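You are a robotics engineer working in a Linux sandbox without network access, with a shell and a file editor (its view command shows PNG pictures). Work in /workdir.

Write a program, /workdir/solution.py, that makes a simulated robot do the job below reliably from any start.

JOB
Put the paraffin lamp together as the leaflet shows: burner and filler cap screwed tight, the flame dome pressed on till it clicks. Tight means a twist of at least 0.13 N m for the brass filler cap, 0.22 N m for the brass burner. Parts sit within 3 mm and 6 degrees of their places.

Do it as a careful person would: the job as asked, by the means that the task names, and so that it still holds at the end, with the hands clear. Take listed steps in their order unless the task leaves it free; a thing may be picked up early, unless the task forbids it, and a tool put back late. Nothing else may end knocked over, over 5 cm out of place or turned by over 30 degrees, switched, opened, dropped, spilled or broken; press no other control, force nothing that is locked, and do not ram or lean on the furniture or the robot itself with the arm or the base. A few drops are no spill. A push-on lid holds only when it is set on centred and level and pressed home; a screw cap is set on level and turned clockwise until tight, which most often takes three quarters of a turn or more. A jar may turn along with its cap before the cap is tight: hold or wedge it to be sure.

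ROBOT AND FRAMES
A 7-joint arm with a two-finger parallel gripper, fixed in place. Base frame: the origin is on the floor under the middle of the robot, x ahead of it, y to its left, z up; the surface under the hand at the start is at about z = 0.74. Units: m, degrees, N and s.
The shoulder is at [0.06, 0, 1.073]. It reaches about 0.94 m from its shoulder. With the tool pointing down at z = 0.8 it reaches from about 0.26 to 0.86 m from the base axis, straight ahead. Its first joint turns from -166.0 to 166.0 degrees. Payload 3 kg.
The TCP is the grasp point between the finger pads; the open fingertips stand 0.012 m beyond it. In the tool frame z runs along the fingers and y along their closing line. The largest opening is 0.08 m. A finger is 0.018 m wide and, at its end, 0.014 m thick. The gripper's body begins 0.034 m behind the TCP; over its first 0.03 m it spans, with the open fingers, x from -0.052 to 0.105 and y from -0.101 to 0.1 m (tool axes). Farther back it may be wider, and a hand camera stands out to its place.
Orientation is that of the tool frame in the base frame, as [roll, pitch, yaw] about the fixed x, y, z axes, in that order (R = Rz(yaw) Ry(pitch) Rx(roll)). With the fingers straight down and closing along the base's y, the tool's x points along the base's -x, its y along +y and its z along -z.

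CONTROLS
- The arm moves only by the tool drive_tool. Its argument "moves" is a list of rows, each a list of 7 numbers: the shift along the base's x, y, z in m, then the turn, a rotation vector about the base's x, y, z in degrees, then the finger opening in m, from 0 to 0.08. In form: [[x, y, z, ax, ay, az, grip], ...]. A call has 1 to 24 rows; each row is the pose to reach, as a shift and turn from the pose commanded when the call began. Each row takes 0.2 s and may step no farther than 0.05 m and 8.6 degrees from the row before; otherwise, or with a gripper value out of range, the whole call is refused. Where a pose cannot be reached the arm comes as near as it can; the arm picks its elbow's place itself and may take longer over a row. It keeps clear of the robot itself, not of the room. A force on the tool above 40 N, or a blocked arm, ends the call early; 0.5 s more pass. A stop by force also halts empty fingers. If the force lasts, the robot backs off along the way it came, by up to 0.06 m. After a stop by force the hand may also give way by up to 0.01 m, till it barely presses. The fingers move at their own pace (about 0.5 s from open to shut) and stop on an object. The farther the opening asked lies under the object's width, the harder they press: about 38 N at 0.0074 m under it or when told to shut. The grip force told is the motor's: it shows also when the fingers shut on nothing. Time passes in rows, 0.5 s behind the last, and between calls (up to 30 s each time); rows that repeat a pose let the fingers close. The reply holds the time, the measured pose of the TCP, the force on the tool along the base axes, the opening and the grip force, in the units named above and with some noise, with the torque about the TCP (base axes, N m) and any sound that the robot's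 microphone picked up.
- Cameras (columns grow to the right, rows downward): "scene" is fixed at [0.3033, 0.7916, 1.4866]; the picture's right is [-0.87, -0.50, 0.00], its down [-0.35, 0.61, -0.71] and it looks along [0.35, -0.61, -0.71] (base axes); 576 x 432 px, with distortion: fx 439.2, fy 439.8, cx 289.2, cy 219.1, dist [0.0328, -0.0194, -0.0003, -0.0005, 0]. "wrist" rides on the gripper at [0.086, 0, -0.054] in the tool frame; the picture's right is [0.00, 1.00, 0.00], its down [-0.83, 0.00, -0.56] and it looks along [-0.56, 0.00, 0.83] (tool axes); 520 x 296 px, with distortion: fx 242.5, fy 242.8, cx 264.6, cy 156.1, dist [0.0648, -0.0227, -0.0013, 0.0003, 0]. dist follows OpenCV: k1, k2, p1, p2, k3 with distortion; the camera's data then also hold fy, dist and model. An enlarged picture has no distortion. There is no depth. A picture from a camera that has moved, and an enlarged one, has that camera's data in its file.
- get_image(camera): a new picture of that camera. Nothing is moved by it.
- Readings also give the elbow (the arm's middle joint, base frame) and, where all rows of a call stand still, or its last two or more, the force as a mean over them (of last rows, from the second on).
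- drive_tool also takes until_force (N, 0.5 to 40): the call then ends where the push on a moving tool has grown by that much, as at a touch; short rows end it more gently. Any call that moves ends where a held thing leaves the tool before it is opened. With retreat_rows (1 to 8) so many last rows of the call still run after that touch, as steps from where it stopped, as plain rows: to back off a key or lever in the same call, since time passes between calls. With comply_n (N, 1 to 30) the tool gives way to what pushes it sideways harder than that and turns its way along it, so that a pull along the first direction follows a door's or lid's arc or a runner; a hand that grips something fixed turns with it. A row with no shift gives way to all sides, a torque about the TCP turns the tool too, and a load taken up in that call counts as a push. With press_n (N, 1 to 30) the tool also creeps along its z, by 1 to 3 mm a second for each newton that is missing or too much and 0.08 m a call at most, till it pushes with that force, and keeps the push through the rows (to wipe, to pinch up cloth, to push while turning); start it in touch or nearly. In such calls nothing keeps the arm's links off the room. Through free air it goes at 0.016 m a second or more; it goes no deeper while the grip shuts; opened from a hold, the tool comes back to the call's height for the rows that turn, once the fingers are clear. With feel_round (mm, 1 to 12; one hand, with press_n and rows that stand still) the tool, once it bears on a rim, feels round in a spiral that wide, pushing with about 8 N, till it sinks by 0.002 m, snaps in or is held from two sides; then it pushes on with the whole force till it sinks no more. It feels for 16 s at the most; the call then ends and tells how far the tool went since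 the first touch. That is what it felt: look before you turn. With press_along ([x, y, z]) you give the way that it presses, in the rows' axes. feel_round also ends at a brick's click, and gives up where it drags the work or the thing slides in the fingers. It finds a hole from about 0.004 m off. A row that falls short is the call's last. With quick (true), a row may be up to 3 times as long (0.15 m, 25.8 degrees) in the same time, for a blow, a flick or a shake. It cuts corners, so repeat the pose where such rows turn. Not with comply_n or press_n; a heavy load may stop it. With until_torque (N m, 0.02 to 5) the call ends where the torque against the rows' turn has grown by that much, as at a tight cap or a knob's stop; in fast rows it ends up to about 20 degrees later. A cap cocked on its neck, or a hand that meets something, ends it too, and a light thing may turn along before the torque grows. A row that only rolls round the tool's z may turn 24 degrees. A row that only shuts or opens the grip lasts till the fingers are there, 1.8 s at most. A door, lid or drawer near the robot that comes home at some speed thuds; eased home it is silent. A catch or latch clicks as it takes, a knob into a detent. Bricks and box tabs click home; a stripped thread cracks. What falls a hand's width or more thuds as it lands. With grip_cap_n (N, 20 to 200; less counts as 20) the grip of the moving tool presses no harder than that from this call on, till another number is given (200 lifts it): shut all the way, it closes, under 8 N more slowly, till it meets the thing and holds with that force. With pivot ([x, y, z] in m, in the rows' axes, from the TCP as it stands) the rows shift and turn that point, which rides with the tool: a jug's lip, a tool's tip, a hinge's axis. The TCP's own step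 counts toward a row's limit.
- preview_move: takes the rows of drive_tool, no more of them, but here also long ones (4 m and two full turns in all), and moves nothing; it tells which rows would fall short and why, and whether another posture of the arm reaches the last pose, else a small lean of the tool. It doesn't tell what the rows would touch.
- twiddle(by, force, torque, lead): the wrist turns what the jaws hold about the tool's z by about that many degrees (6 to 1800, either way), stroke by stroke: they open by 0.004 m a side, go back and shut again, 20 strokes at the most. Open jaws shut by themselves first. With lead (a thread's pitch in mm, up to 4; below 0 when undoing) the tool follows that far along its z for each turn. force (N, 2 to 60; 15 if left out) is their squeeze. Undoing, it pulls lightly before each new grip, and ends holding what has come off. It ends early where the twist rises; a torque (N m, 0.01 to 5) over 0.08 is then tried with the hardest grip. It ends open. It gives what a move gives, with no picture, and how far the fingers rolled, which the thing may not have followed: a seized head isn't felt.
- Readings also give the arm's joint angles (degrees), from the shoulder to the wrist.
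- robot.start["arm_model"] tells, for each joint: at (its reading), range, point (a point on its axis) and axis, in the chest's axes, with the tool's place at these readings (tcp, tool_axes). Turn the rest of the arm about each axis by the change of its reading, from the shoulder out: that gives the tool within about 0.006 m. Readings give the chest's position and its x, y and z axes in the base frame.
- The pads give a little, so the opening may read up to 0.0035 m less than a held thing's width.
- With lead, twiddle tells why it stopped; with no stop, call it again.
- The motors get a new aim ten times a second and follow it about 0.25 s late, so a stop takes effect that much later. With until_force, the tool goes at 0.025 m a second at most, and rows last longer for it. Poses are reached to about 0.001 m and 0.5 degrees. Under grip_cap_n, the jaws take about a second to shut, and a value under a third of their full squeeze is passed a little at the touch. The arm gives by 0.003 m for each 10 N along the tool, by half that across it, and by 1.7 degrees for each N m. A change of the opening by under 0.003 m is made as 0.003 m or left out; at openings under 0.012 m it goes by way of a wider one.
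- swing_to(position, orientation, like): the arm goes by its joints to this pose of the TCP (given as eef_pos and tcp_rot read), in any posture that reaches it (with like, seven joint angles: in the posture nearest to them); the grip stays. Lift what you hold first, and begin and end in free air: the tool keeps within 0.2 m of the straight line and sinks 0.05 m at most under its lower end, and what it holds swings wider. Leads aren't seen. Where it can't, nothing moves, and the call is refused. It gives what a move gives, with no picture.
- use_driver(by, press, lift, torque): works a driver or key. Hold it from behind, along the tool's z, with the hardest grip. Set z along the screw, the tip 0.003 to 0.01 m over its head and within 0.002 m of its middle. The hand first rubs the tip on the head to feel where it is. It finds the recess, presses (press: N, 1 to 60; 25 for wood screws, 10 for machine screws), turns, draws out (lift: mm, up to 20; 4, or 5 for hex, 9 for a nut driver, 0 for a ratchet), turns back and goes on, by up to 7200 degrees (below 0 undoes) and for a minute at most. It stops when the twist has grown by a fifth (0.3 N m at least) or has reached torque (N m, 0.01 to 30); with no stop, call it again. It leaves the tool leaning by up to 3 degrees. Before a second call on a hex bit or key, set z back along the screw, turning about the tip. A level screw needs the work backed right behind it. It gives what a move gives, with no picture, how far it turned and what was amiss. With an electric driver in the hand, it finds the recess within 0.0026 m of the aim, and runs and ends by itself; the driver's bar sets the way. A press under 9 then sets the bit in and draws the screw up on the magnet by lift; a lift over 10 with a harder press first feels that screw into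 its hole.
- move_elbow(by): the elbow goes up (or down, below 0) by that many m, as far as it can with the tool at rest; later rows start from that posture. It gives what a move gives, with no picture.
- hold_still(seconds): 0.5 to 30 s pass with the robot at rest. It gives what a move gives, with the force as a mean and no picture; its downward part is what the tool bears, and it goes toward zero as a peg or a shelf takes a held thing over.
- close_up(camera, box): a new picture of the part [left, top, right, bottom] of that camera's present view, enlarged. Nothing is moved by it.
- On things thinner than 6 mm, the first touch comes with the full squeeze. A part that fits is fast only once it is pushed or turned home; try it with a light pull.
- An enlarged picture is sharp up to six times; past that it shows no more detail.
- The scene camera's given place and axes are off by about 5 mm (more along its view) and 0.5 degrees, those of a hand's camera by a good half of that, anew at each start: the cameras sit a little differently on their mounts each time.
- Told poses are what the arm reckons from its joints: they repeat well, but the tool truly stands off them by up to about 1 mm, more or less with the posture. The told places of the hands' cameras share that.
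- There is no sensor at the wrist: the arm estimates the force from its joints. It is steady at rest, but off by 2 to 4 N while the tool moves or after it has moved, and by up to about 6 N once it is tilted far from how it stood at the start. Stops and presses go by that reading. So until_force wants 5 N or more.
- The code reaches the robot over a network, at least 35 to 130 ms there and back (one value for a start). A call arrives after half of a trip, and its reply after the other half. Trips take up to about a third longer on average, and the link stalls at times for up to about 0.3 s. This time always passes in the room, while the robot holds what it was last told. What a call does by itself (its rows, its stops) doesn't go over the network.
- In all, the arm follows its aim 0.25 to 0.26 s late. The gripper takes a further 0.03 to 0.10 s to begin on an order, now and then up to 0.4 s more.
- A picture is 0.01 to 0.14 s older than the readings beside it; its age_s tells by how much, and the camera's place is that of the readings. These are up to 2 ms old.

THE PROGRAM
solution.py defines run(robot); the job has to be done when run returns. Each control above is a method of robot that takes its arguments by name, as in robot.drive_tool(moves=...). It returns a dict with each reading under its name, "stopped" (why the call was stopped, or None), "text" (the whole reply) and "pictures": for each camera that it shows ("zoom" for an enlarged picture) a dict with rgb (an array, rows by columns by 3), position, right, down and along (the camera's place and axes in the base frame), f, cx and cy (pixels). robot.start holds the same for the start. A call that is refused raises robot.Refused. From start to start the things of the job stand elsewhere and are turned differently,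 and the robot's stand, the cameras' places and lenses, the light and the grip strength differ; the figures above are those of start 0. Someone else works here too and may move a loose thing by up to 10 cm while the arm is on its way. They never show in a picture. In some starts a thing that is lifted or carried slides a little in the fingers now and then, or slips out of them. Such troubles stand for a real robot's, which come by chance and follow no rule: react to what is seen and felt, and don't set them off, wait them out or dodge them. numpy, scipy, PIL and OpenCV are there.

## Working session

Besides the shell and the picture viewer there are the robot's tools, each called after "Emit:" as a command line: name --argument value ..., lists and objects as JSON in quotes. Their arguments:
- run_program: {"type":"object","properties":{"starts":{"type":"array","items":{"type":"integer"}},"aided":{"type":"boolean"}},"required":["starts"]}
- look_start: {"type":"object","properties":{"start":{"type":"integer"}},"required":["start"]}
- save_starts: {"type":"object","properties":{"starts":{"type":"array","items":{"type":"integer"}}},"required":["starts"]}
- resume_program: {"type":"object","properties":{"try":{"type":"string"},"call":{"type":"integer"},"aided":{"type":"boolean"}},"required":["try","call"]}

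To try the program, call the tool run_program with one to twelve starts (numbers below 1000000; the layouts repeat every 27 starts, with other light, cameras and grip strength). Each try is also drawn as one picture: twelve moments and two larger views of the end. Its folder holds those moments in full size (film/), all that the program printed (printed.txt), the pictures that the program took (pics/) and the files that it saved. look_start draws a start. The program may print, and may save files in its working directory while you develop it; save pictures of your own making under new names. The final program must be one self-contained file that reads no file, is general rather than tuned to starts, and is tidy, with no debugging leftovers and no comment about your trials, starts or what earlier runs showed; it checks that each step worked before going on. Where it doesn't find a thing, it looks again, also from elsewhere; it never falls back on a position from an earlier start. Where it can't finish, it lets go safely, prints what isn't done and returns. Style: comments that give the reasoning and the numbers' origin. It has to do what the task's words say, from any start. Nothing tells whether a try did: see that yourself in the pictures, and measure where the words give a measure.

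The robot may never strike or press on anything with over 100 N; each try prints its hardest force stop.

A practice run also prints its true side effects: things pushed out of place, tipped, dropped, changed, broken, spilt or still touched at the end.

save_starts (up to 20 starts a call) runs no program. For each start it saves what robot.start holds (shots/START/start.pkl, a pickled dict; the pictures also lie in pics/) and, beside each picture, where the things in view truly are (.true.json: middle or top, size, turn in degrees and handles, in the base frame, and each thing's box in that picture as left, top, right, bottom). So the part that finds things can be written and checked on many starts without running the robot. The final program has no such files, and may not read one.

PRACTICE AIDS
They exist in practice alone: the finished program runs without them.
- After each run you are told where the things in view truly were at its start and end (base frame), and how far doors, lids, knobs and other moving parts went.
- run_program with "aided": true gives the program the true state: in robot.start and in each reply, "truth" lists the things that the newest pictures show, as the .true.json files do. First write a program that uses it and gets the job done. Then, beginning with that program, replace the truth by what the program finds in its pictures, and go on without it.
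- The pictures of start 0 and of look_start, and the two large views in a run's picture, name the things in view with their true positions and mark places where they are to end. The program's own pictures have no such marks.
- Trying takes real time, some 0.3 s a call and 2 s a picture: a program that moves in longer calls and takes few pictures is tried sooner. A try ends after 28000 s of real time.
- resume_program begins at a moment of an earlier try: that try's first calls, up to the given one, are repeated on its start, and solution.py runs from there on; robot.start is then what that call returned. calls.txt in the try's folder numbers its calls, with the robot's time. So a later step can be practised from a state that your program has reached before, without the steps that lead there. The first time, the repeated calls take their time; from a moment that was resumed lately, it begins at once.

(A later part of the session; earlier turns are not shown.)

View /tmp/m.png

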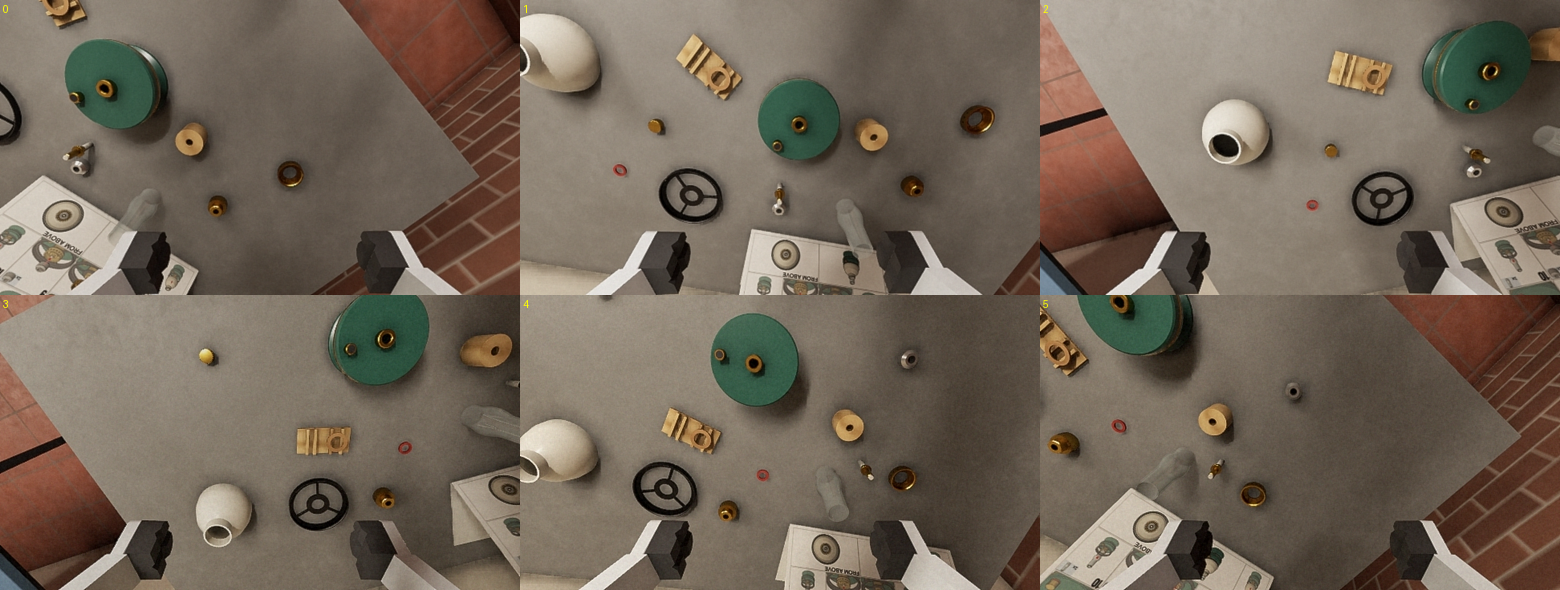

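```bash
cd /workdir && ls -la . src dev && wc -l src/*.py dev/*.py && cat src/a_shapes.py
```

```text
.:
total 76
drwxr-xr-x  8 agent agent  4096 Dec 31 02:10 .
drwxr-xr-x 22 root  root   4096 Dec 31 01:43 ..
drwxr-xr-x  2 agent agent  4096 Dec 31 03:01 dev
drwxr-xr-x  2 agent agent  4096 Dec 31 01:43 pics
drwxr-xr-x 20 agent agent  4096 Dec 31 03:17 runs
drwxr-xr-x 22 agent agent  4096 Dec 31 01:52 shots
-rw-r--r--  1 agent agent 40997 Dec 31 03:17 solution.py
drwxr-xr-x  2 agent agent  4096 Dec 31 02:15 src
drwxr-xr-x  3 agent agent  4096 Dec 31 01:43 start0

dev:
total 161152
drwxr-xr-x 2 agent agent      4096 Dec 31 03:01 .
drwxr-xr-x 8 agent agent      4096 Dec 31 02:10 ..
-rw-r--r-- 1 agent agent 161561425 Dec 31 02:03 ba.pkl
-rw-r--r-- 1 agent agent      5653 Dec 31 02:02 ba.py
-rw-r--r-- 1 agent agent      2622 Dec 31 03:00 ba2.py
-rw-r--r-- 1 agent agent       606 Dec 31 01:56 e1.py
-rw-r--r-- 1 agent agent       698 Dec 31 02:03 e2.py
-rw-r--r-- 1 agent agent       707 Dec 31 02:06 e3.py
-rw-r--r-- 1 agent agent       841 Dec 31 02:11 e4.py
-rw-r--r-- 1 agent agent      3244 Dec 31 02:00 geo.py
-rw-r--r-- 1 agent agent      4322 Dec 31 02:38 hooks.py
-rw-r--r-- 1 agent agent      2365 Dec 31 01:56 lib0.py
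-rw-r--r-- 1 agent agent   2131048 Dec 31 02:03 m1.png
-rw-r--r-- 1 agent agent   1242723 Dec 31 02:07 m2.png
-rw-r--r-- 1 agent agent       799 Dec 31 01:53 mont.py
-rw-r--r-- 1 agent agent       775 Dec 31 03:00 off.py
-rwxr-xr-x 1 agent agent       206 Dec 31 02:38 show.sh
-rw-r--r-- 1 agent agent       804 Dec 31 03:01 t_cal.py
-rw-r--r-- 1 agent agent       198 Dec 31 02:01 v1.py
-rw-r--r-- 1 agent agent       646 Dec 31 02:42 x_head.py

src:
total 72
drwxr-xr-x 2 agent agent  4096 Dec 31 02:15 .
drwxr-xr-x 8 agent agent  4096 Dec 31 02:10 ..
-rw-r--r-- 1 agent agent 10180 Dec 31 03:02 a_shapes.py
-rw-r--r-- 1 agent agent  9713 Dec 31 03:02 b_arm.py
-rw-r--r-- 1 agent agent 13533 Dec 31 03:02 c_vision.py
-rw-r--r-- 1 agent agent  6288 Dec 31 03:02 e_plan.py
-rw-r--r-- 1 agent agent 14456 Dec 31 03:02 f_job.py
  233 src/a_shapes.py
  206 src/b_arm.py
  260 src/c_vision.py
  113 src/e_plan.py
  278 src/f_job.py
   78 dev/ba.py
   50 dev/ba2.py
   17 dev/e1.py
   14 dev/e2.py
   15 dev/e3.py
   16 dev/e4.py
   74 dev/geo.py
   83 dev/hooks.py
   42 dev/lib0.py
   15 dev/mont.py
   19 dev/off.py
   15 dev/t_cal.py
    5 dev/v1.py
    6 dev/x_head.py
 1539 total
"""Puts the paraffin lamp together in the leaflet's order.

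All parts are solids of revolution. They are found and measured by laying their outlines over the
edges in the pictures. Each one is measured on the table, again in the fingers and again on the
lamp, because the fits leave only about 0.7 mm of play and things may be moved or may slide.

Units are m, degrees and N, unless a number is marked as mm.
"""
import itertools

import cv2
import numpy as np
from scipy.spatial.transform import Rotation

MM = 0.001
TABLE = 0.74
UP = np.array([0.0, 0.0, 1.0])


class Trouble(Exception):
    """A step did not work; the text says what was seen or felt."""


def turn(vector):
    """The matrix (or matrices) of a rotation vector in degrees."""
    return Rotation.from_rotvec(np.array(vector, float), degrees=True).as_matrix()


def unit(v):
    return v / np.maximum(np.linalg.norm(v, axis=-1, keepdims=True), 1e-12)


def swing(a, b):
    """The shortest rotation vector, in degrees, that takes the unit vector a to b."""
    axis = np.cross(a, b)
    size = np.linalg.norm(axis)
    if size < 1e-9:
        axis = np.cross(a, np.eye(3)[np.argmin(np.abs(a))])
    return unit(axis) * np.degrees(np.arctan2(size, a @ b))


def grid(*axes):
    """Every combination of the values given for each column."""
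    return np.stack(np.meshgrid(*axes, indexing="ij"), -1).reshape(-1, len(axes)).astype(float)


def span(half, step):
    """Values from -half to half, with 0 among them."""
    count = int(round(half / step))
    return np.arange(-count, count + 1) * step


class Pose:
    """A frame. A part's frame has its origin in the middle of its foot and z up its axis."""

    def __init__(self, p, R=np.eye(3)):
        self.p, self.R = np.array(p, float), R

    def __mul__(self, other):
        return Pose(self.out(other.p), self.R @ other.R)

    def out(self, points):
        return points @ self.R.T + self.p

    def into(self, points):
        return (points - self.p) @ self.R

    def inverse(self):
        return Pose(-self.p @ self.R, self.R.T)

    def moved(self, change, about):
        """Shifted by change[:3] and turned by change[3:], in the axes of the frame `about`."""
        return about * Pose(change[:3], turn(change[3:])) * about.inverse() * self

    @property
    def axis(self):
        return self.R[:, 2]

    @property
    def tilt(self):
        return np.degrees(np.arccos(np.clip(self.R[2, 2], -1, 1)))


# ---------------------------------------------------------------------------------------------
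# The parts

SOFT = False  # marks a corner of a profile that shows no edge of its own


class Shape:
    """A solid of revolution, from the (radius, height) corners of its cross-section in mm."""

    def __init__(self, *loops, glass=False):
        self.glass = glass
        corners = [np.array([c[:2] for c in loop]) * MM for loop in loops]
        self.start = np.vstack(corners)
        self.end = np.vstack([np.roll(c, -1, 0) for c in corners])
        self.circles = [np.array(c) * MM for loop in loops for c in loop if len(c) == 2 and c[0]]
        self.radius, self.height = self.start.max(0)
        self.middle = UP * self.height / 2
        self.reach = np.hypot(self.radius, self.height / 2)
        self.skin = np.vstack([self.ring(r, z, 24)[0] for r, z in self.start])

    @staticmethod
    def ring(r, z, count):
        angle = np.arange(count) * 2 * np.pi / count
        c, s = np.cos(angle), np.sin(angle)
        return np.c_[r * c, r * s, np.full(count, z)], np.c_[-s, c, 0 * c]

    def outline(self, eye):
        """Points and tangents of the edges and side contours that show from eye (own frame)."""
        pieces = [self.ring(r, z, int(32 + r / MM)) for r, z in self.circles]
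        bearing, distance = np.arctan2(eye[1], eye[0]), np.hypot(eye[0], eye[1]) + 1e-9
        spacing = max(1.5 * MM, self.reach / 25)
        for (r0, z0), (r1, z1) in zip(self.start, self.end):
            if z1 <= z0:
                continue
            # A line of sight grazes a cone where it lies in the cone's tangent plane.
            graze = (r0 + (r1 - r0) / (z1 - z0) * (eye[2] - z0)) / distance
            count = int(np.hypot(r1 - r0, z1 - z0) / spacing)
            if abs(graze) > 0.95 or not count:
                continue
            for angle in bearing + np.array([-1, 1]) * np.arccos(graze):
                out = np.array([np.cos(angle), np.sin(angle), 0])
                a, b = out * r0 + UP * z0, out * r1 + UP * z1
                share = (np.arange(count)[:, None] + 0.5) / count
                pieces.append((a + share * (b - a), np.tile(unit(b - a), (count, 1))))
        points, tangents = (np.vstack(piece) for piece in zip(*pieces))
        shown = ~self.hides(points + np.c_[unit(points[:, :2]), 0 * points[:, 2]] * 2e-5, eye)
        return points[shown], tangents[shown]

    def hides(self, points, eye):
        """Whether this solid lies between each point and the eye (own frame)."""
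        if self.glass:
            return np.zeros(len(points), bool)
        way = unit(eye - points)
        (x, y, z), (dx, dy, dz) = (points + way * 0.3 * MM).T[..., None], way.T[..., None]
        (r0, z0), (r1, z1) = self.start.T, self.end.T
        flat = z0 == z1
        rise = np.where(flat, 1, z1 - z0)
        slope = (r1 - r0) / rise
        r = r0 + slope * (z - z0)
        a = dx * dx + dy * dy - (slope * dz) ** 2
        b = x * dx + y * dy - r * slope * dz
        c = x * x + y * y - r * r
        with np.errstate(all="ignore"):
            t = (z0 - z) / dz
            across = np.hypot(x + t * dx, y + t * dy)
            hit = flat & (t > 0) & ((across - r0) * (across - r1) <= 0)
            for sign in (-1, 1):
                t = (sign * np.sqrt(b * b - a * c) - b) / a
                share = (z + t * dz - z0) / rise
                hit |= ~flat & (t > 0) & (share >= 0) & (share <= 1)
        return hit.any(1)


def washer(inner, outer, height):
    return [(inner, 0), (outer, 0), (outer, height), (inner, height)]


class Part:
    """A thing on the table and what is known of its place.

    seat: height of its foot over the tank's foot on the finished lamp.
    entry: height of its foot where it first meets what it is put over or into.
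    width, low: what the fingers span, and how far over its foot their tips stay.
    side: how far from its axis it is gripped. rest: height of its foot over the table.
    These are given in mm; squeeze is in N.
    """

    def __init__(self, name, shape, seat=0, entry=0, width=0, low=0, side=0, rest=0, squeeze=6):
        self.name, self.shape = name, shape
        self.seat, self.entry, self.width, self.low, self.side, self.rest, self.squeeze = (
            np.array([seat, entry, width, low, side, rest, squeeze]) * MM)
        self.pose = None
        self.fitted = False

    @property
    def middle(self):
        return self.pose.out(self.shape.middle)


class Kit:
    """The lamp's parts. Their profiles were measured in enlarged pictures, to about 0.2 mm."""

    def __init__(self):
        self.tank = Part("tank", Shape([
            (0, 0), (65.5, 0), (65.5, 4, SOFT), (30, 25, SOFT), (68.6, 46, SOFT), (70.9, 60, SOFT),
            (70, 76, SOFT), (67.9, 80), (12.97, 80), (12.97, 92.7), (11.8, 94), (7.9, 94),
            (6.7, 92.75), (6.7, 50, SOFT), (0, 50)]))
        self.filler = Part("filler neck", Shape([
            (0, 0), (7.95, 0), (7.95, 12.8), (6.75, 14, SOFT), (5.75, 14), (0, 14)]), seat=80)
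        self.red = Part("red washer", Shape(washer(8.5, 13.5, 4)),
                        seat=80, entry=94, width=27, low=0.4, squeeze=1)
        self.cap = Part("filler cap", Shape([
            (0, 0), (12.5, 0), (12.5, 15.2, SOFT), (11.85, 16), (0, 16)]),
            seat=84, entry=94, width=25, low=3)
        self.wick = Part("wick tube", Shape([
            (0, 0), (5.7, 0), (5.7, 28.3), (5.85, 28.4, SOFT), (5.85, 40.1, SOFT), (10.85, 40.1),
            (10.85, 43.1), (5.85, 43.1), (5.85, 70.2), (4.4, 71, SOFT), (4.4, 75), (0, 75)]),
            seat=54, entry=94, width=11.7, low=46)
        self.cork = Part("cork washer", Shape(washer(13.6, 21, 4)),
                         seat=80, entry=129, width=42, low=0.4, rest=14, squeeze=3)
        self.burner = Part("burner", Shape([
            (13.5, 0, SOFT), (21, 0), (21, 20), (14, 20, SOFT), (14, 32.7), (12.8, 34), (6.7, 34),
            (6.7, 16, SOFT), (13.5, 16, SOFT)]), seat=84, entry=129, width=28, low=22.5)
        self.ring = Part("shade ring", Shape(
            [(58, 0), (68.9, 0), (68.9, 14), (65.6, 14), (65.6, 3.7, SOFT), (58, 3.7)],
            washer(14.6, 27, 3.7)), seat=104, entry=129, width=3.3, low=4.7, side=67.25)
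        self.holder = Part("chimney holder", Shape([
            (14.7, 0), (28, 0), (28, 16), (25.3, 16), (23.7, 14.4), (23.7, 4, SOFT), (14.7, 4)]),
            seat=108, entry=129, width=56, low=1.8)
        self.dome = Part("flame dome", Shape([
            (14, 0, SOFT), (16.05, 0), (16.05, 15.9), (11, 22), (6.7, 22), (6.7, 14, SOFT),
            (14, 14, SOFT)]), seat=118, entry=129, width=32, low=7.5)
        self.chimney = Part("glass chimney", Shape([
            (20, 0, SOFT), (22.8, 0), (22.2, 15, SOFT), (27.2, 38, SOFT), (25.2, 55, SOFT),
            (19.9, 80, SOFT), (18.95, 140), (16.5, 140)], glass=True),
            seat=112, entry=134, width=38.2, low=113, squeeze=3)
        self.shade = Part("shade", Shape([
            (62, 0, SOFT), (64.9, 0), (63.9, 20, SOFT), (58.5, 38, SOFT), (50.7, 58, SOFT),
            (34, 73, SOFT), (28.5, 77.6), (28.5, 98), (25.3, 98), (25.3, 78)]),
            seat=108, entry=252, width=57, low=79.5)
        self.block = Part("wick block", Shape([
            (6.5, 0, SOFT), (26, 0), (26, 46), (7.55, 46), (6.5, 45, SOFT)]))
        self.order = [self.red, self.cap, self.wick, self.cork, self.burner, self.ring,
                      self.holder, self.dome, self.chimney, self.shade]
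        self.all = [self.tank, self.filler, self.block] + self.order

    def placed(self, but=None):
        """The things whose place is known."""
        return [part for part in self.all if part.pose is not None and part is not but]
```

```bash
cd /workdir && cat src/b_arm.py
```

```text
# ---------------------------------------------------------------------------------------------
# The arm
#
# A stance is the tool's pose as [x, y, z, yaw, lean about x, lean about y]. The lean is taken in
# the yawed frame, so a held part stays upright while the yaw changes, and the yaw is not wrapped,
# so it tells how far the wrist is wound up.

DOWN = np.diag([-1.0, 1.0, -1.0])  # the tool's axes with the fingers down and no yaw
TIP = 0.012                        # the fingertips stand this far beyond the TCP
PAD = 0.009                        # half the side of the square pads
PAD_MIDDLE = np.array([0, 0, TIP - PAD])
OPEN = 0.08


def attitude(stance):
    stance = np.asarray(stance)
    lean = np.concatenate([stance[..., 4:6], 0 * stance[..., :1]], -1)
    return turn(stance[..., 3:4] * UP) @ turn(lean) @ DOWN


def tool_pose(stance):
    return Pose(stance[:3], attitude(stance))


def raised(stance, by):
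    return stance + np.array([0, 0, by, 0, 0, 0])


def hand_boxes(opening):
    """The hand as boxes (low corner, high corner) in the tool frame; the first four are fingers.

    The sizes are from the robot's data and from side pictures of the hand.
    """
    y = opening / 2 / MM
    fingers = [[(-9, y, -6), (9, y + 14, 12)], [(-10.5, y + 8, -34), (10.5, y + 26, -6)]]
    fingers += [[(a[0], -b[1], a[2]), (b[0], -a[1], b[2])] for a, b in fingers]
    rest = [[(-19, -102, -60), (19, 102, -34)], [(-30, -104, -125), (30, 104, -60)],  # body
            [(-53, -14, -80), (-26, 14, -38)],                                       # side box
            [(20, -10, -92), (75, 10, -64)], [(72, -22, -80), (108, 22, -42)]]       # camera
    return np.array(fingers + rest) * MM


def box_skin(boxes, spacing=9 * MM):
    """Points on the faces of the boxes."""
    points = []
    for low, high in boxes:
        inside = grid(*[np.linspace(a, b, int((b - a) / spacing) + 2) for a, b in zip(low, high)])
        points.append(inside[(np.isclose(inside, low) | np.isclose(inside, high)).any(1)])
    return np.vstack(points)


class Linkage:
    """The arm's joints, to tell beforehand what it reaches and where its links will be."""

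    def __init__(self, start):
        model, chest = start["arm_model"], np.array(start["chest position"])
        self.at = np.array(model["at"])
        self.range = np.array(model["range"])
        self.points = np.array(model["point"]) + chest
        self.axes = unit(np.array(model["axis"]))
        self.tool = Pose(np.array(model["tcp"]) + chest,
                         Rotation.from_matrix(np.array(model["tool_axes"]).T).as_matrix())
        self.shoulder = self.points[0]

    def polar(self, p):
        """Bearing and level distance of points from the shoulder."""
        x, y = p[..., 0] - self.shoulder[0], p[..., 1] - self.shoulder[1]
        return np.degrees(np.arctan2(y, x)), np.hypot(x, y)

    def forward(self, angles):
        R, shift = np.tile(np.eye(3), (len(angles), 1, 1)), np.zeros((len(angles), 3))
        points, axes = [], []
        for point, axis, change in zip(self.points, self.axes, (angles - self.at).T):
            points.append(R @ point + shift)
            axes.append(R @ axis)
            R = R @ turn(change[:, None] * axis)
            shift = points[-1] - R @ point
        return np.stack(points, 1), np.stack(axes, 1), R @ self.tool.p + shift, R @ self.tool.R

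    def solve(self, stances):
        """Joint angles with the elbow up, the joints' places, and whether each stance is met."""
        goal = attitude(stances)
        bearing = self.polar(stances)[0]
        angles = np.tile([0.0, 25, 0, 105, 0, 50, 0], (len(stances), 1))
        angles[:, 0], angles[:, 6] = bearing, bearing - stances[:, 3]
        ease = np.array([1, 1, 0.2, 1, 1, 1, 1])  # the third joint swings the elbow aside
        for _ in range(30):
            points, axes, p, R = self.forward(angles)
            # A turn is weighed as the shift that it makes at 0.3 m.
            twist = Rotation.from_matrix(goal @ R.transpose(0, 2, 1)).as_rotvec()
            miss = np.c_[stances[:, :3] - p, 0.3 * twist]
            J = np.concatenate([np.cross(axes, p[:, None] - points), 0.3 * axes], 2) * ease[:, None]
            step = J @ np.linalg.solve(J.transpose(0, 2, 1) @ J + 1e-4 * np.eye(6), miss[..., None])
            step = np.degrees(step[..., 0]) * ease
            angles += step / np.maximum(1, np.abs(step).max(1, keepdims=True) / 20)
            angles[:, 3] = np.maximum(angles[:, 3], 33)  # the arm is straight at 27 degrees
        spare = np.minimum(angles - self.range[:, 0], self.range[:, 1] - angles).min(1)
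        return angles, points, (np.linalg.norm(miss, axis=1) < 0.5 * MM) & (spare > 8)


class Arm:
    """Moves the tool and keeps the newest readings.

    Rows count from the commanded pose, `aim`. The measured pose only hunts around it by about
    0.4 mm, so the aim is kept by adding up the moves and is merely trimmed by the readings.
    """

    def __init__(self, robot):
        self.robot = robot
        self.linkage = Linkage(robot.start)
        self.grip = OPEN
        self.held = None     # the part in the fingers
        self.in_hand = None  # its pose in the tool frame
        self.heard = []
        self.take_over(robot.start)

    def note(self, reply):
        self.reply = reply
        self.opening, self.joints = reply["opening"], np.array(reply["joint angles"])
        R = Rotation.from_euler("xyz", reply["tcp_rot"], degrees=True).as_matrix()
        self.tool = Pose(reply["eef_pos"], R)
        lean = swing((R @ DOWN)[2], UP)
        level = R @ DOWN @ turn(-lean)
        yaw = np.degrees(np.arctan2(level[1, 0], level[0, 0]))
        wound = self.linkage.polar(self.tool.p)[0] - self.joints[6]
        yaw += 360 * round((wound - yaw) / 360)
        self.stance = np.r_[self.tool.p, yaw, lean[:2]]
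        self.heard += [line for line in reply["text"].splitlines() if line.startswith("heard")]
        if self.held:
            self.held.pose = self.tool * self.in_hand
        return reply

    def take_over(self, reply):
        """Starts the aim anew after a move that the robot steered by itself."""
        self.note(reply)
        self.aim, self.trims = self.stance, 1
        return reply

    def trim(self):
        """Averages the readings into the aim. Only in free air: a touch bends the arm."""
        miss = self.stance - self.aim
        miss[3] = (miss[3] + 180) % 360 - 180
        far = np.linalg.norm(miss[:3]) > 2 * MM or np.abs(miss[3:]).max() > 1.5
        self.trims = 1 if far else min(self.trims + 1, 10)
        self.aim = self.stance - miss * (1 - 1 / self.trims)

    def send(self, stances, **options):
        """One call of drive_tool through the given stances."""
        stances, start = np.array(stances), self.aim
        turns = Rotation.from_matrix(attitude(stances) @ attitude(start).T).as_rotvec(degrees=True)
        rows = np.c_[stances[:, :3] - start[:3], turns, np.full(len(stances), self.grip)]
        reply = self.robot.drive_tool(moves=rows.tolist(), **options)
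        if reply["stopped"]:
            return self.take_over(reply)
        self.aim = stances[-1]
        return self.note(reply)

    def press(self, force, stances=None, **options):
        """Pushes down with that force, standing still or through the stances, and eases off."""
        stances = [self.aim] * 6 if stances is None else stances
        reply = self.send(stances, press_n=force, press_along=[0, 0, -1], **options)
        if not reply["stopped"]:
            # The robot has crept down by itself, and the arm is bent by 0.3 mm for each newton.
            self.aim = np.r_[self.aim[:2], self.stance[2] - 0.3 * MM * force, self.aim[3:]]
            self.send([raised(self.aim, 0.3 * MM * force)])
        return reply

    def rolls(self, yaw, step=20):
        """Stances that only roll the upright tool to that yaw."""
        count = int(abs(yaw - self.aim[3]) / step) + 1
        return np.linspace(self.aim, np.r_[self.aim[:3], yaw, self.aim[4:]], count + 1)[1:]

    def follow(self, path, pace=0.04, **options):
        """Goes along the path, easing in and out; pace is the longest row. Tells if it got there."""
        path = np.vstack([self.aim, path])
        steps = np.diff(path, axis=0)
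        rows = np.maximum(np.linalg.norm(steps[:, :3], axis=1) / pace,
                          (abs(steps[:, 3]) + np.linalg.norm(steps[:, 4:], axis=1)) / 7.5)
        marks = np.r_[0, np.cumsum(rows + 1e-9)]
        count = int(marks[-1]) + 3
        speed = np.minimum(np.minimum(np.arange(count), np.arange(count)[::-1]) + 1, 3)
        reached = np.cumsum(speed) / speed.sum() * marks[-1]
        stances = np.stack([np.interp(reached, marks, column) for column in path.T], 1)
        for piece in np.array_split(stances, -(-count // 21)):  # under half a turn to a call
            if self.send(piece, **options)["stopped"]:
                return False
        return True

    def go(self, stance, pace=0.04, **options):
        return self.follow([stance], pace, **options)

    def feel(self, stance, pace=1.2 * MM, force=6):
        """Goes on slowly and stops at a touch; under 5 N the force estimate itself would stop it."""
        return self.go(stance, pace, until_force=force)

    def fingers(self, opening):
        self.grip = float(np.clip(opening, 0, OPEN))
        self.send([self.aim] * 2)

    def lift_elbow(self):
        """The elbow wanders aside as the tool turns; the plans count on it being up."""
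        planned = self.linkage.solve(self.stance[None])[1][0, 3]
        if np.linalg.norm(planned - self.reply["elbow"]) > 0.08:
            self.take_over(self.robot.move_elbow(by=0.3))
```

```bash
cd /workdir && cat src/c_vision.py
```

```text
# ---------------------------------------------------------------------------------------------
# Seeing

class View:
    """An undistorted picture with its camera; tool is the tool's pose if it is the wrist's."""

    def __init__(self, picture, camera, tool=None, opening=OPEN):
        self.rgb = picture["rgb"]
        self.f, self.centre = picture["f"], np.array([picture["cx"], picture["cy"]])
        self.camera, self.tool, self.opening = camera, tool, opening
        self.size = np.array(self.rgb.shape[1::-1])
        # The root makes edges in shadow count about as much as those in the light.
        self.tone = np.sqrt(self.rgb.astype(np.float32))
        self.smooth = cv2.GaussianBlur(self.tone, (0, 0), 0.8)
        self.fields = {}

    def project(self, points):
        v = self.camera.into(points)
        return self.centre + self.f * v[..., :2] / np.maximum(v[..., 2:], 1e-3)

    def ray(self, pixels):
        pixels = (np.asarray(pixels, float) - self.centre) / self.f
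        return np.concatenate([pixels, np.ones_like(pixels[..., :1])], -1) @ self.camera.R.T

    def at_height(self, pixels, z):
        """The points at height z that these pixels show."""
        ray = self.ray(pixels)
        return self.camera.p + ray * (z - self.camera.p[2]) / np.minimum(ray[..., 2:], -1e-3)

    def inside(self, pixels, border=2):
        return ((pixels >= border) & (pixels <= self.size - 1 - border)).all(-1)

    def scale(self, point):
        """Pixels per metre at a point."""
        return self.f / max(self.camera.into(point)[2], 0.02)

    def normals(self, points, tangents):
        along = unit(self.project(points + tangents * 1e-4) - self.project(points))
        return np.stack([-along[..., 1], along[..., 0]], -1)

    def behind_fingers(self, points):
        hidden = np.zeros(len(points), bool)
        if self.tool is not None:
            eye = self.tool.into(self.camera.p)
            way = self.tool.into(points) - eye + 1e-12
            for box in hand_boxes(self.opening)[:4]:
                ends = (box + np.array([[-0.4], [0.4]]) * MM - eye)[:, None] / way
                enter, leave = ends.min(0).max(1), ends.max(0).min(1)
                hidden |= (enter < leave) & (enter < 1)
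        return hidden

    def outline(self, shape, pose, others=()):
        """The points and tangents of the shape's outline that this picture can show."""
        points, tangents = shape.outline(pose.into(self.camera.p))
        points, tangents = pose.out(points), tangents @ pose.R.T
        shown = self.inside(self.project(points)) & ~self.behind_fingers(points)
        middle = pose.out(shape.middle)
        sight = unit(middle - self.camera.p)
        for other in others:
            aside = np.linalg.norm(np.cross(other.middle - middle, sight))
            if aside < other.shape.reach + shape.reach:
                shown &= ~other.shape.hides(other.pose.into(points), other.pose.into(self.camera.p))
        return points[shown], tangents[shown]

    def field(self, slack):
        """Each pixel's edge direction as (cos, sin) of twice its angle, spread over slack pixels.

        Its length levels off at 1 for clear edges, so faint ones count nearly as much as strong
        ones, and grain and crossing edges cancel out.
        """
        level = max(0, int(round(2 * np.log2(max(slack, 1e-3)))))
        if level not in self.fields:
            slack = 2 ** (level / 2)
            tone = cv2.GaussianBlur(self.tone, (0, 0), 0.7 + 0.15 * slack)
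            gx, gy = cv2.Sobel(tone, -1, 1, 0), cv2.Sobel(tone, -1, 0, 1)
            xx, yy, xy = (gx * gx).sum(2), (gy * gy).sum(2), (gx * gy).sum(2)
            grain = np.percentile((xx + yy)[::3, ::3], 40)
            field = np.dstack([xx - yy, 2 * xy]) / (xx + yy + 10 * grain + 0.05)[..., None]
            self.fields[level] = cv2.GaussianBlur(field.astype(np.float32), (0, 0), 0.6 * slack)
        return self.fields[level]

    def agreement(self, pixels, normals, slack):
        """How well edges run through the pixels with these normals: the mean, from -1 to 1."""
        u, v = np.moveaxis(np.clip(np.rint(pixels), 0, self.size - 1).astype(int), -1, 0)
        field, (nx, ny) = self.field(slack)[v, u], np.moveaxis(normals, -1, 0)
        score = field[..., 0] * (nx * nx - ny * ny) + field[..., 1] * 2 * nx * ny
        return (score * self.inside(pixels)).mean(-1)

    def edges(self, points, tangents, reach):
        """Seeks the edge within reach pixels across the outline at each point.

        Gives its offset, its weight from 0 to 1, and how the offset changes as the point shifts.
        """
        pixels, normals = self.project(points), self.normals(points, tangents)
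        steps = span(reach + 1, 0.5)
        across = pixels[:, None] + steps[:, None] * normals[:, None]
        strip = 0
        for aside in (-2, 0, 2):
            at = (across + aside * normals[:, None, ::-1] * [-1, 1]).astype(np.float32)
            strip = strip + cv2.remap(self.smooth, at, None, cv2.INTER_LINEAR,
                                      borderMode=cv2.BORDER_REPLICATE) / 3
        slope, steps = np.linalg.norm(strip[:, 2:] - strip[:, :-2], axis=2), steps[2:-2]
        before, here, after = slope[:, :-2], slope[:, 1:-1], slope[:, 2:]
        peaks = here * ((here >= before) & (here > after))
        best = np.argmax(np.sqrt(peaks) * np.exp(-1.4 * (steps / reach) ** 2), 1)
        best = np.arange(len(points)), best
        bend = np.minimum(before - 2 * here + after, -1e-6)[best]
        offset = steps[best[1]] + 0.25 * np.clip((before - after)[best] / bend, -2, 2)
        v = self.camera.into(points)
        pull = np.c_[normals, -(normals * v[:, :2]).sum(1) / v[:, 2]] * self.f / v[:, 2:]
        return offset, np.clip(peaks[best] / 0.2 - 0.25, 0, 1), pull @ self.camera.R.T


def leverage(pull, points, about):
    """Pixels of offset per metre of shift and per degree of turn in the frame `about`."""
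    return np.c_[pull @ about.R, np.cross(points - about.p, pull) @ about.R * np.pi / 180]


def adjust(J, offset, weight, sigma, so_far):
    """A robust least-squares step, held back by the spread sigma expected of each unknown."""
    step = np.zeros(J.shape[1])
    for _ in range(8):
        # Neighbouring points share their errors, so each counts for a quarter.
        w = 0.25 * weight / (1 + ((offset - J @ step) / 0.8) ** 2)
        step = np.linalg.solve((J.T * w) @ J + np.diag(1 / sigma ** 2),
                               (J.T * w) @ offset - so_far / sigma ** 2)
    return step


def scan(shape, pose, about, view, changes, slack, others=()):
    """Scores the outline for each of the changes of pose; slack is their spacing in metres."""
    points, tangents = view.outline(shape, pose, others)
    if len(points) < 12:
        return np.zeros(len(changes))
    keep = np.linspace(0, len(points) - 1, min(len(points), 160)).astype(int)
    points, tangents = points[keep], tangents[keep]
    normals = view.normals(points, tangents)
    if changes[:, 3:].any():
        points = about.out(about.into(points) @ turn(changes[:, 3:]).transpose(0, 2, 1))
    pixels = view.project(points + (changes[:, :3] @ about.R.T)[:, None])
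    return view.agreement(pixels, normals, 0.6 * slack * view.scale(pose.p))


def fit(shape, pose, about, views, sigma, search=(0,) * 6, others=()):
    """Lays the shape over the pictures. Gives its pose and the share of its outline on edges.

    sigma and search hold, for the shifts and turns in the frame `about`, the expected error and
    the range that is combed first on ever finer grids.
    """
    sigma, search = np.maximum(sigma, 1e-7), np.array(search, float)
    metres = np.r_[1, 1, 1, [np.radians(shape.reach)] * 3]  # what a unit of each moves the outline
    pixel = 1 / max(view.scale(pose.p) for view in views)
    while (search * metres).max() > 1.5 * pixel:
        slack = max(pixel, 0.1 * MM)
        while np.prod(2 * np.round(search * metres / slack) + 1) > 5000:
            slack *= 1.2
        changes = grid(*[span(half, step) for half, step in zip(search, slack / metres)])
        score = sum(scan(shape, pose, about, view, changes, slack, others) for view in views)
        pose = pose.moved(changes[score.argmax()], about)
        if slack <= max(1.5 * pixel, 0.1 * MM):
            break
        search = np.minimum(search / 2, 1.5 * slack / metres)
    start, change, share = pose, np.zeros(6), 0.0
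    for reach in (4, 3, 2, 2):
        rows = []
        for view in views:
            points, tangents = view.outline(shape, pose, others)
            if len(points):
                offset, weight, pull = view.edges(points, tangents, reach)
                rows.append(np.c_[leverage(pull, points, about), offset, weight])
        if sum(map(len, rows)) < 25:
            return pose, 0.0
        rows = np.vstack(rows)
        share = np.mean((np.abs(rows[:, 6]) < 1) * np.minimum(2 * rows[:, 7], 1))
        change = change + adjust(rows[:, :6], rows[:, 6], rows[:, 7], sigma, change)
        pose = start.moved(change, about)
    return pose, share


class Eyes:
    """Takes the pictures and knows where the wrist camera truly sits."""

    def __init__(self, robot, arm):
        self.robot, self.arm = robot, arm
        self.lenses = robot.start["pictures"]
        self.told_mount = arm.tool.inverse() * self.told(self.lenses["wrist"])
        self.mount = self.told_mount

    @staticmethod
    def told(picture):
        axes = np.array([picture["right"], picture["down"], picture["along"]]).T
        return Pose(picture["position"], Rotation.from_matrix(axes).as_matrix())

    def take(self, camera, box=None):
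        """A view of the box in that camera's picture; enlargements come free of distortion."""
        height, width = self.lenses[camera]["rgb"].shape[:2]
        box = [0, 0, width, height] if box is None else [int(round(edge)) for edge in box]
        if camera == "scene":
            picture = self.robot.close_up(camera=camera, box=box)["pictures"]["zoom"]
            return View(picture, self.told(picture))
        # A picture is older than the pose told with it, and the arm now and then creeps by half
        # a millimetre, so only a picture counts before which the tool has stood still.
        for _ in range(4):
            picture = self.robot.close_up(camera=camera, box=box)["pictures"]["zoom"]
            before, tool = self.arm.tool, self.told(picture) * self.told_mount.inverse()
            self.arm.tool = tool
            if np.linalg.norm(tool.p - before.p) < 0.22 * MM:
                break
        return View(picture, tool * self.mount, tool, self.arm.opening)

    def zoom(self, points, margin, camera="wrist"):
        """A view that holds the points with a margin in metres, enlarged up to six times."""
        lens = self.lenses[camera]
        size = np.array(lens["rgb"].shape[1::-1])
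        v = (self.arm.tool * self.mount if camera == "wrist" else self.told(lens)).into(points)
        depth = np.maximum(v[:, 2:], 0.02)
        flat = np.clip(v[:, :2] / depth, -1.2, 1.2)
        r2 = (flat ** 2).sum(1, keepdims=True)
        flat = flat * (1 + lens["dist"][0] * r2 + lens["dist"][1] * r2 ** 2)
        pixels, border = lens["f"] * flat + [lens["cx"], lens["cy"]], lens["f"] * margin / depth
        low = np.clip((pixels - border).min(0), 0, size)
        high = np.clip((pixels + border).max(0), 0, size)
        half = size / 2 * np.clip(((high - low) / size).max(), 1 / 6, 1)
        middle = np.clip((low + high) / 2, half, size - half)
        return self.take(camera, np.r_[middle - half, middle + half])

    def calibrate(self, parts, views):
        """Solves for the camera's mount and the parts' places from views on all sides of them."""
        about, start, places = self.mount, self.mount, [part.pose for part in parts]
        # The mount is off by about 3 mm and 0.3 degrees.
        sigma = np.r_[[4 * MM] * 3, [0.5] * 3, [10 * MM] * 3 * len(parts)]
        change = np.zeros(len(sigma))
        for first in (True, False, False, False, False):
            rows = []
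            for view, (k, part) in itertools.product(views, enumerate(parts)):
                pose = part.pose
                if first:  # until the mount is known, each picture has to be matched by itself
                    pose, share = fit(part.shape, pose, Pose(part.middle), [view],
                                      [5 * MM] * 3 + [0] * 3, [7 * MM] * 2 + [3 * MM, 0, 0, 0])
                    if share < 0.4:
                        continue
                points, tangents = view.outline(part.shape, pose)
                if len(points):
                    offset, weight, pull = view.edges(points, tangents, 3)
                    J = np.zeros((len(points), len(sigma)))
                    J[:, :6] = -leverage(pull, points, view.tool * about)
                    J[:, 6 + 3 * k:9 + 3 * k] = pull
                    rows.append(np.c_[J, offset + pull @ (pose.p - part.pose.p), weight])
            if not rows:
                return 0.0
            rows = np.vstack(rows)
            change += adjust(rows[:, :-2], rows[:, -2], rows[:, -1], sigma, change)
            self.mount = start.moved(change[:6], about)
            for view in views:
                view.camera = view.tool * self.mount
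            for part, place, shift in zip(parts, places, change[6:].reshape(-1, 3)):
                part.pose = Pose(place.p + shift)
        return np.mean((np.abs(rows[:, -2]) < 1.5) * np.minimum(2 * rows[:, -1], 1))
```

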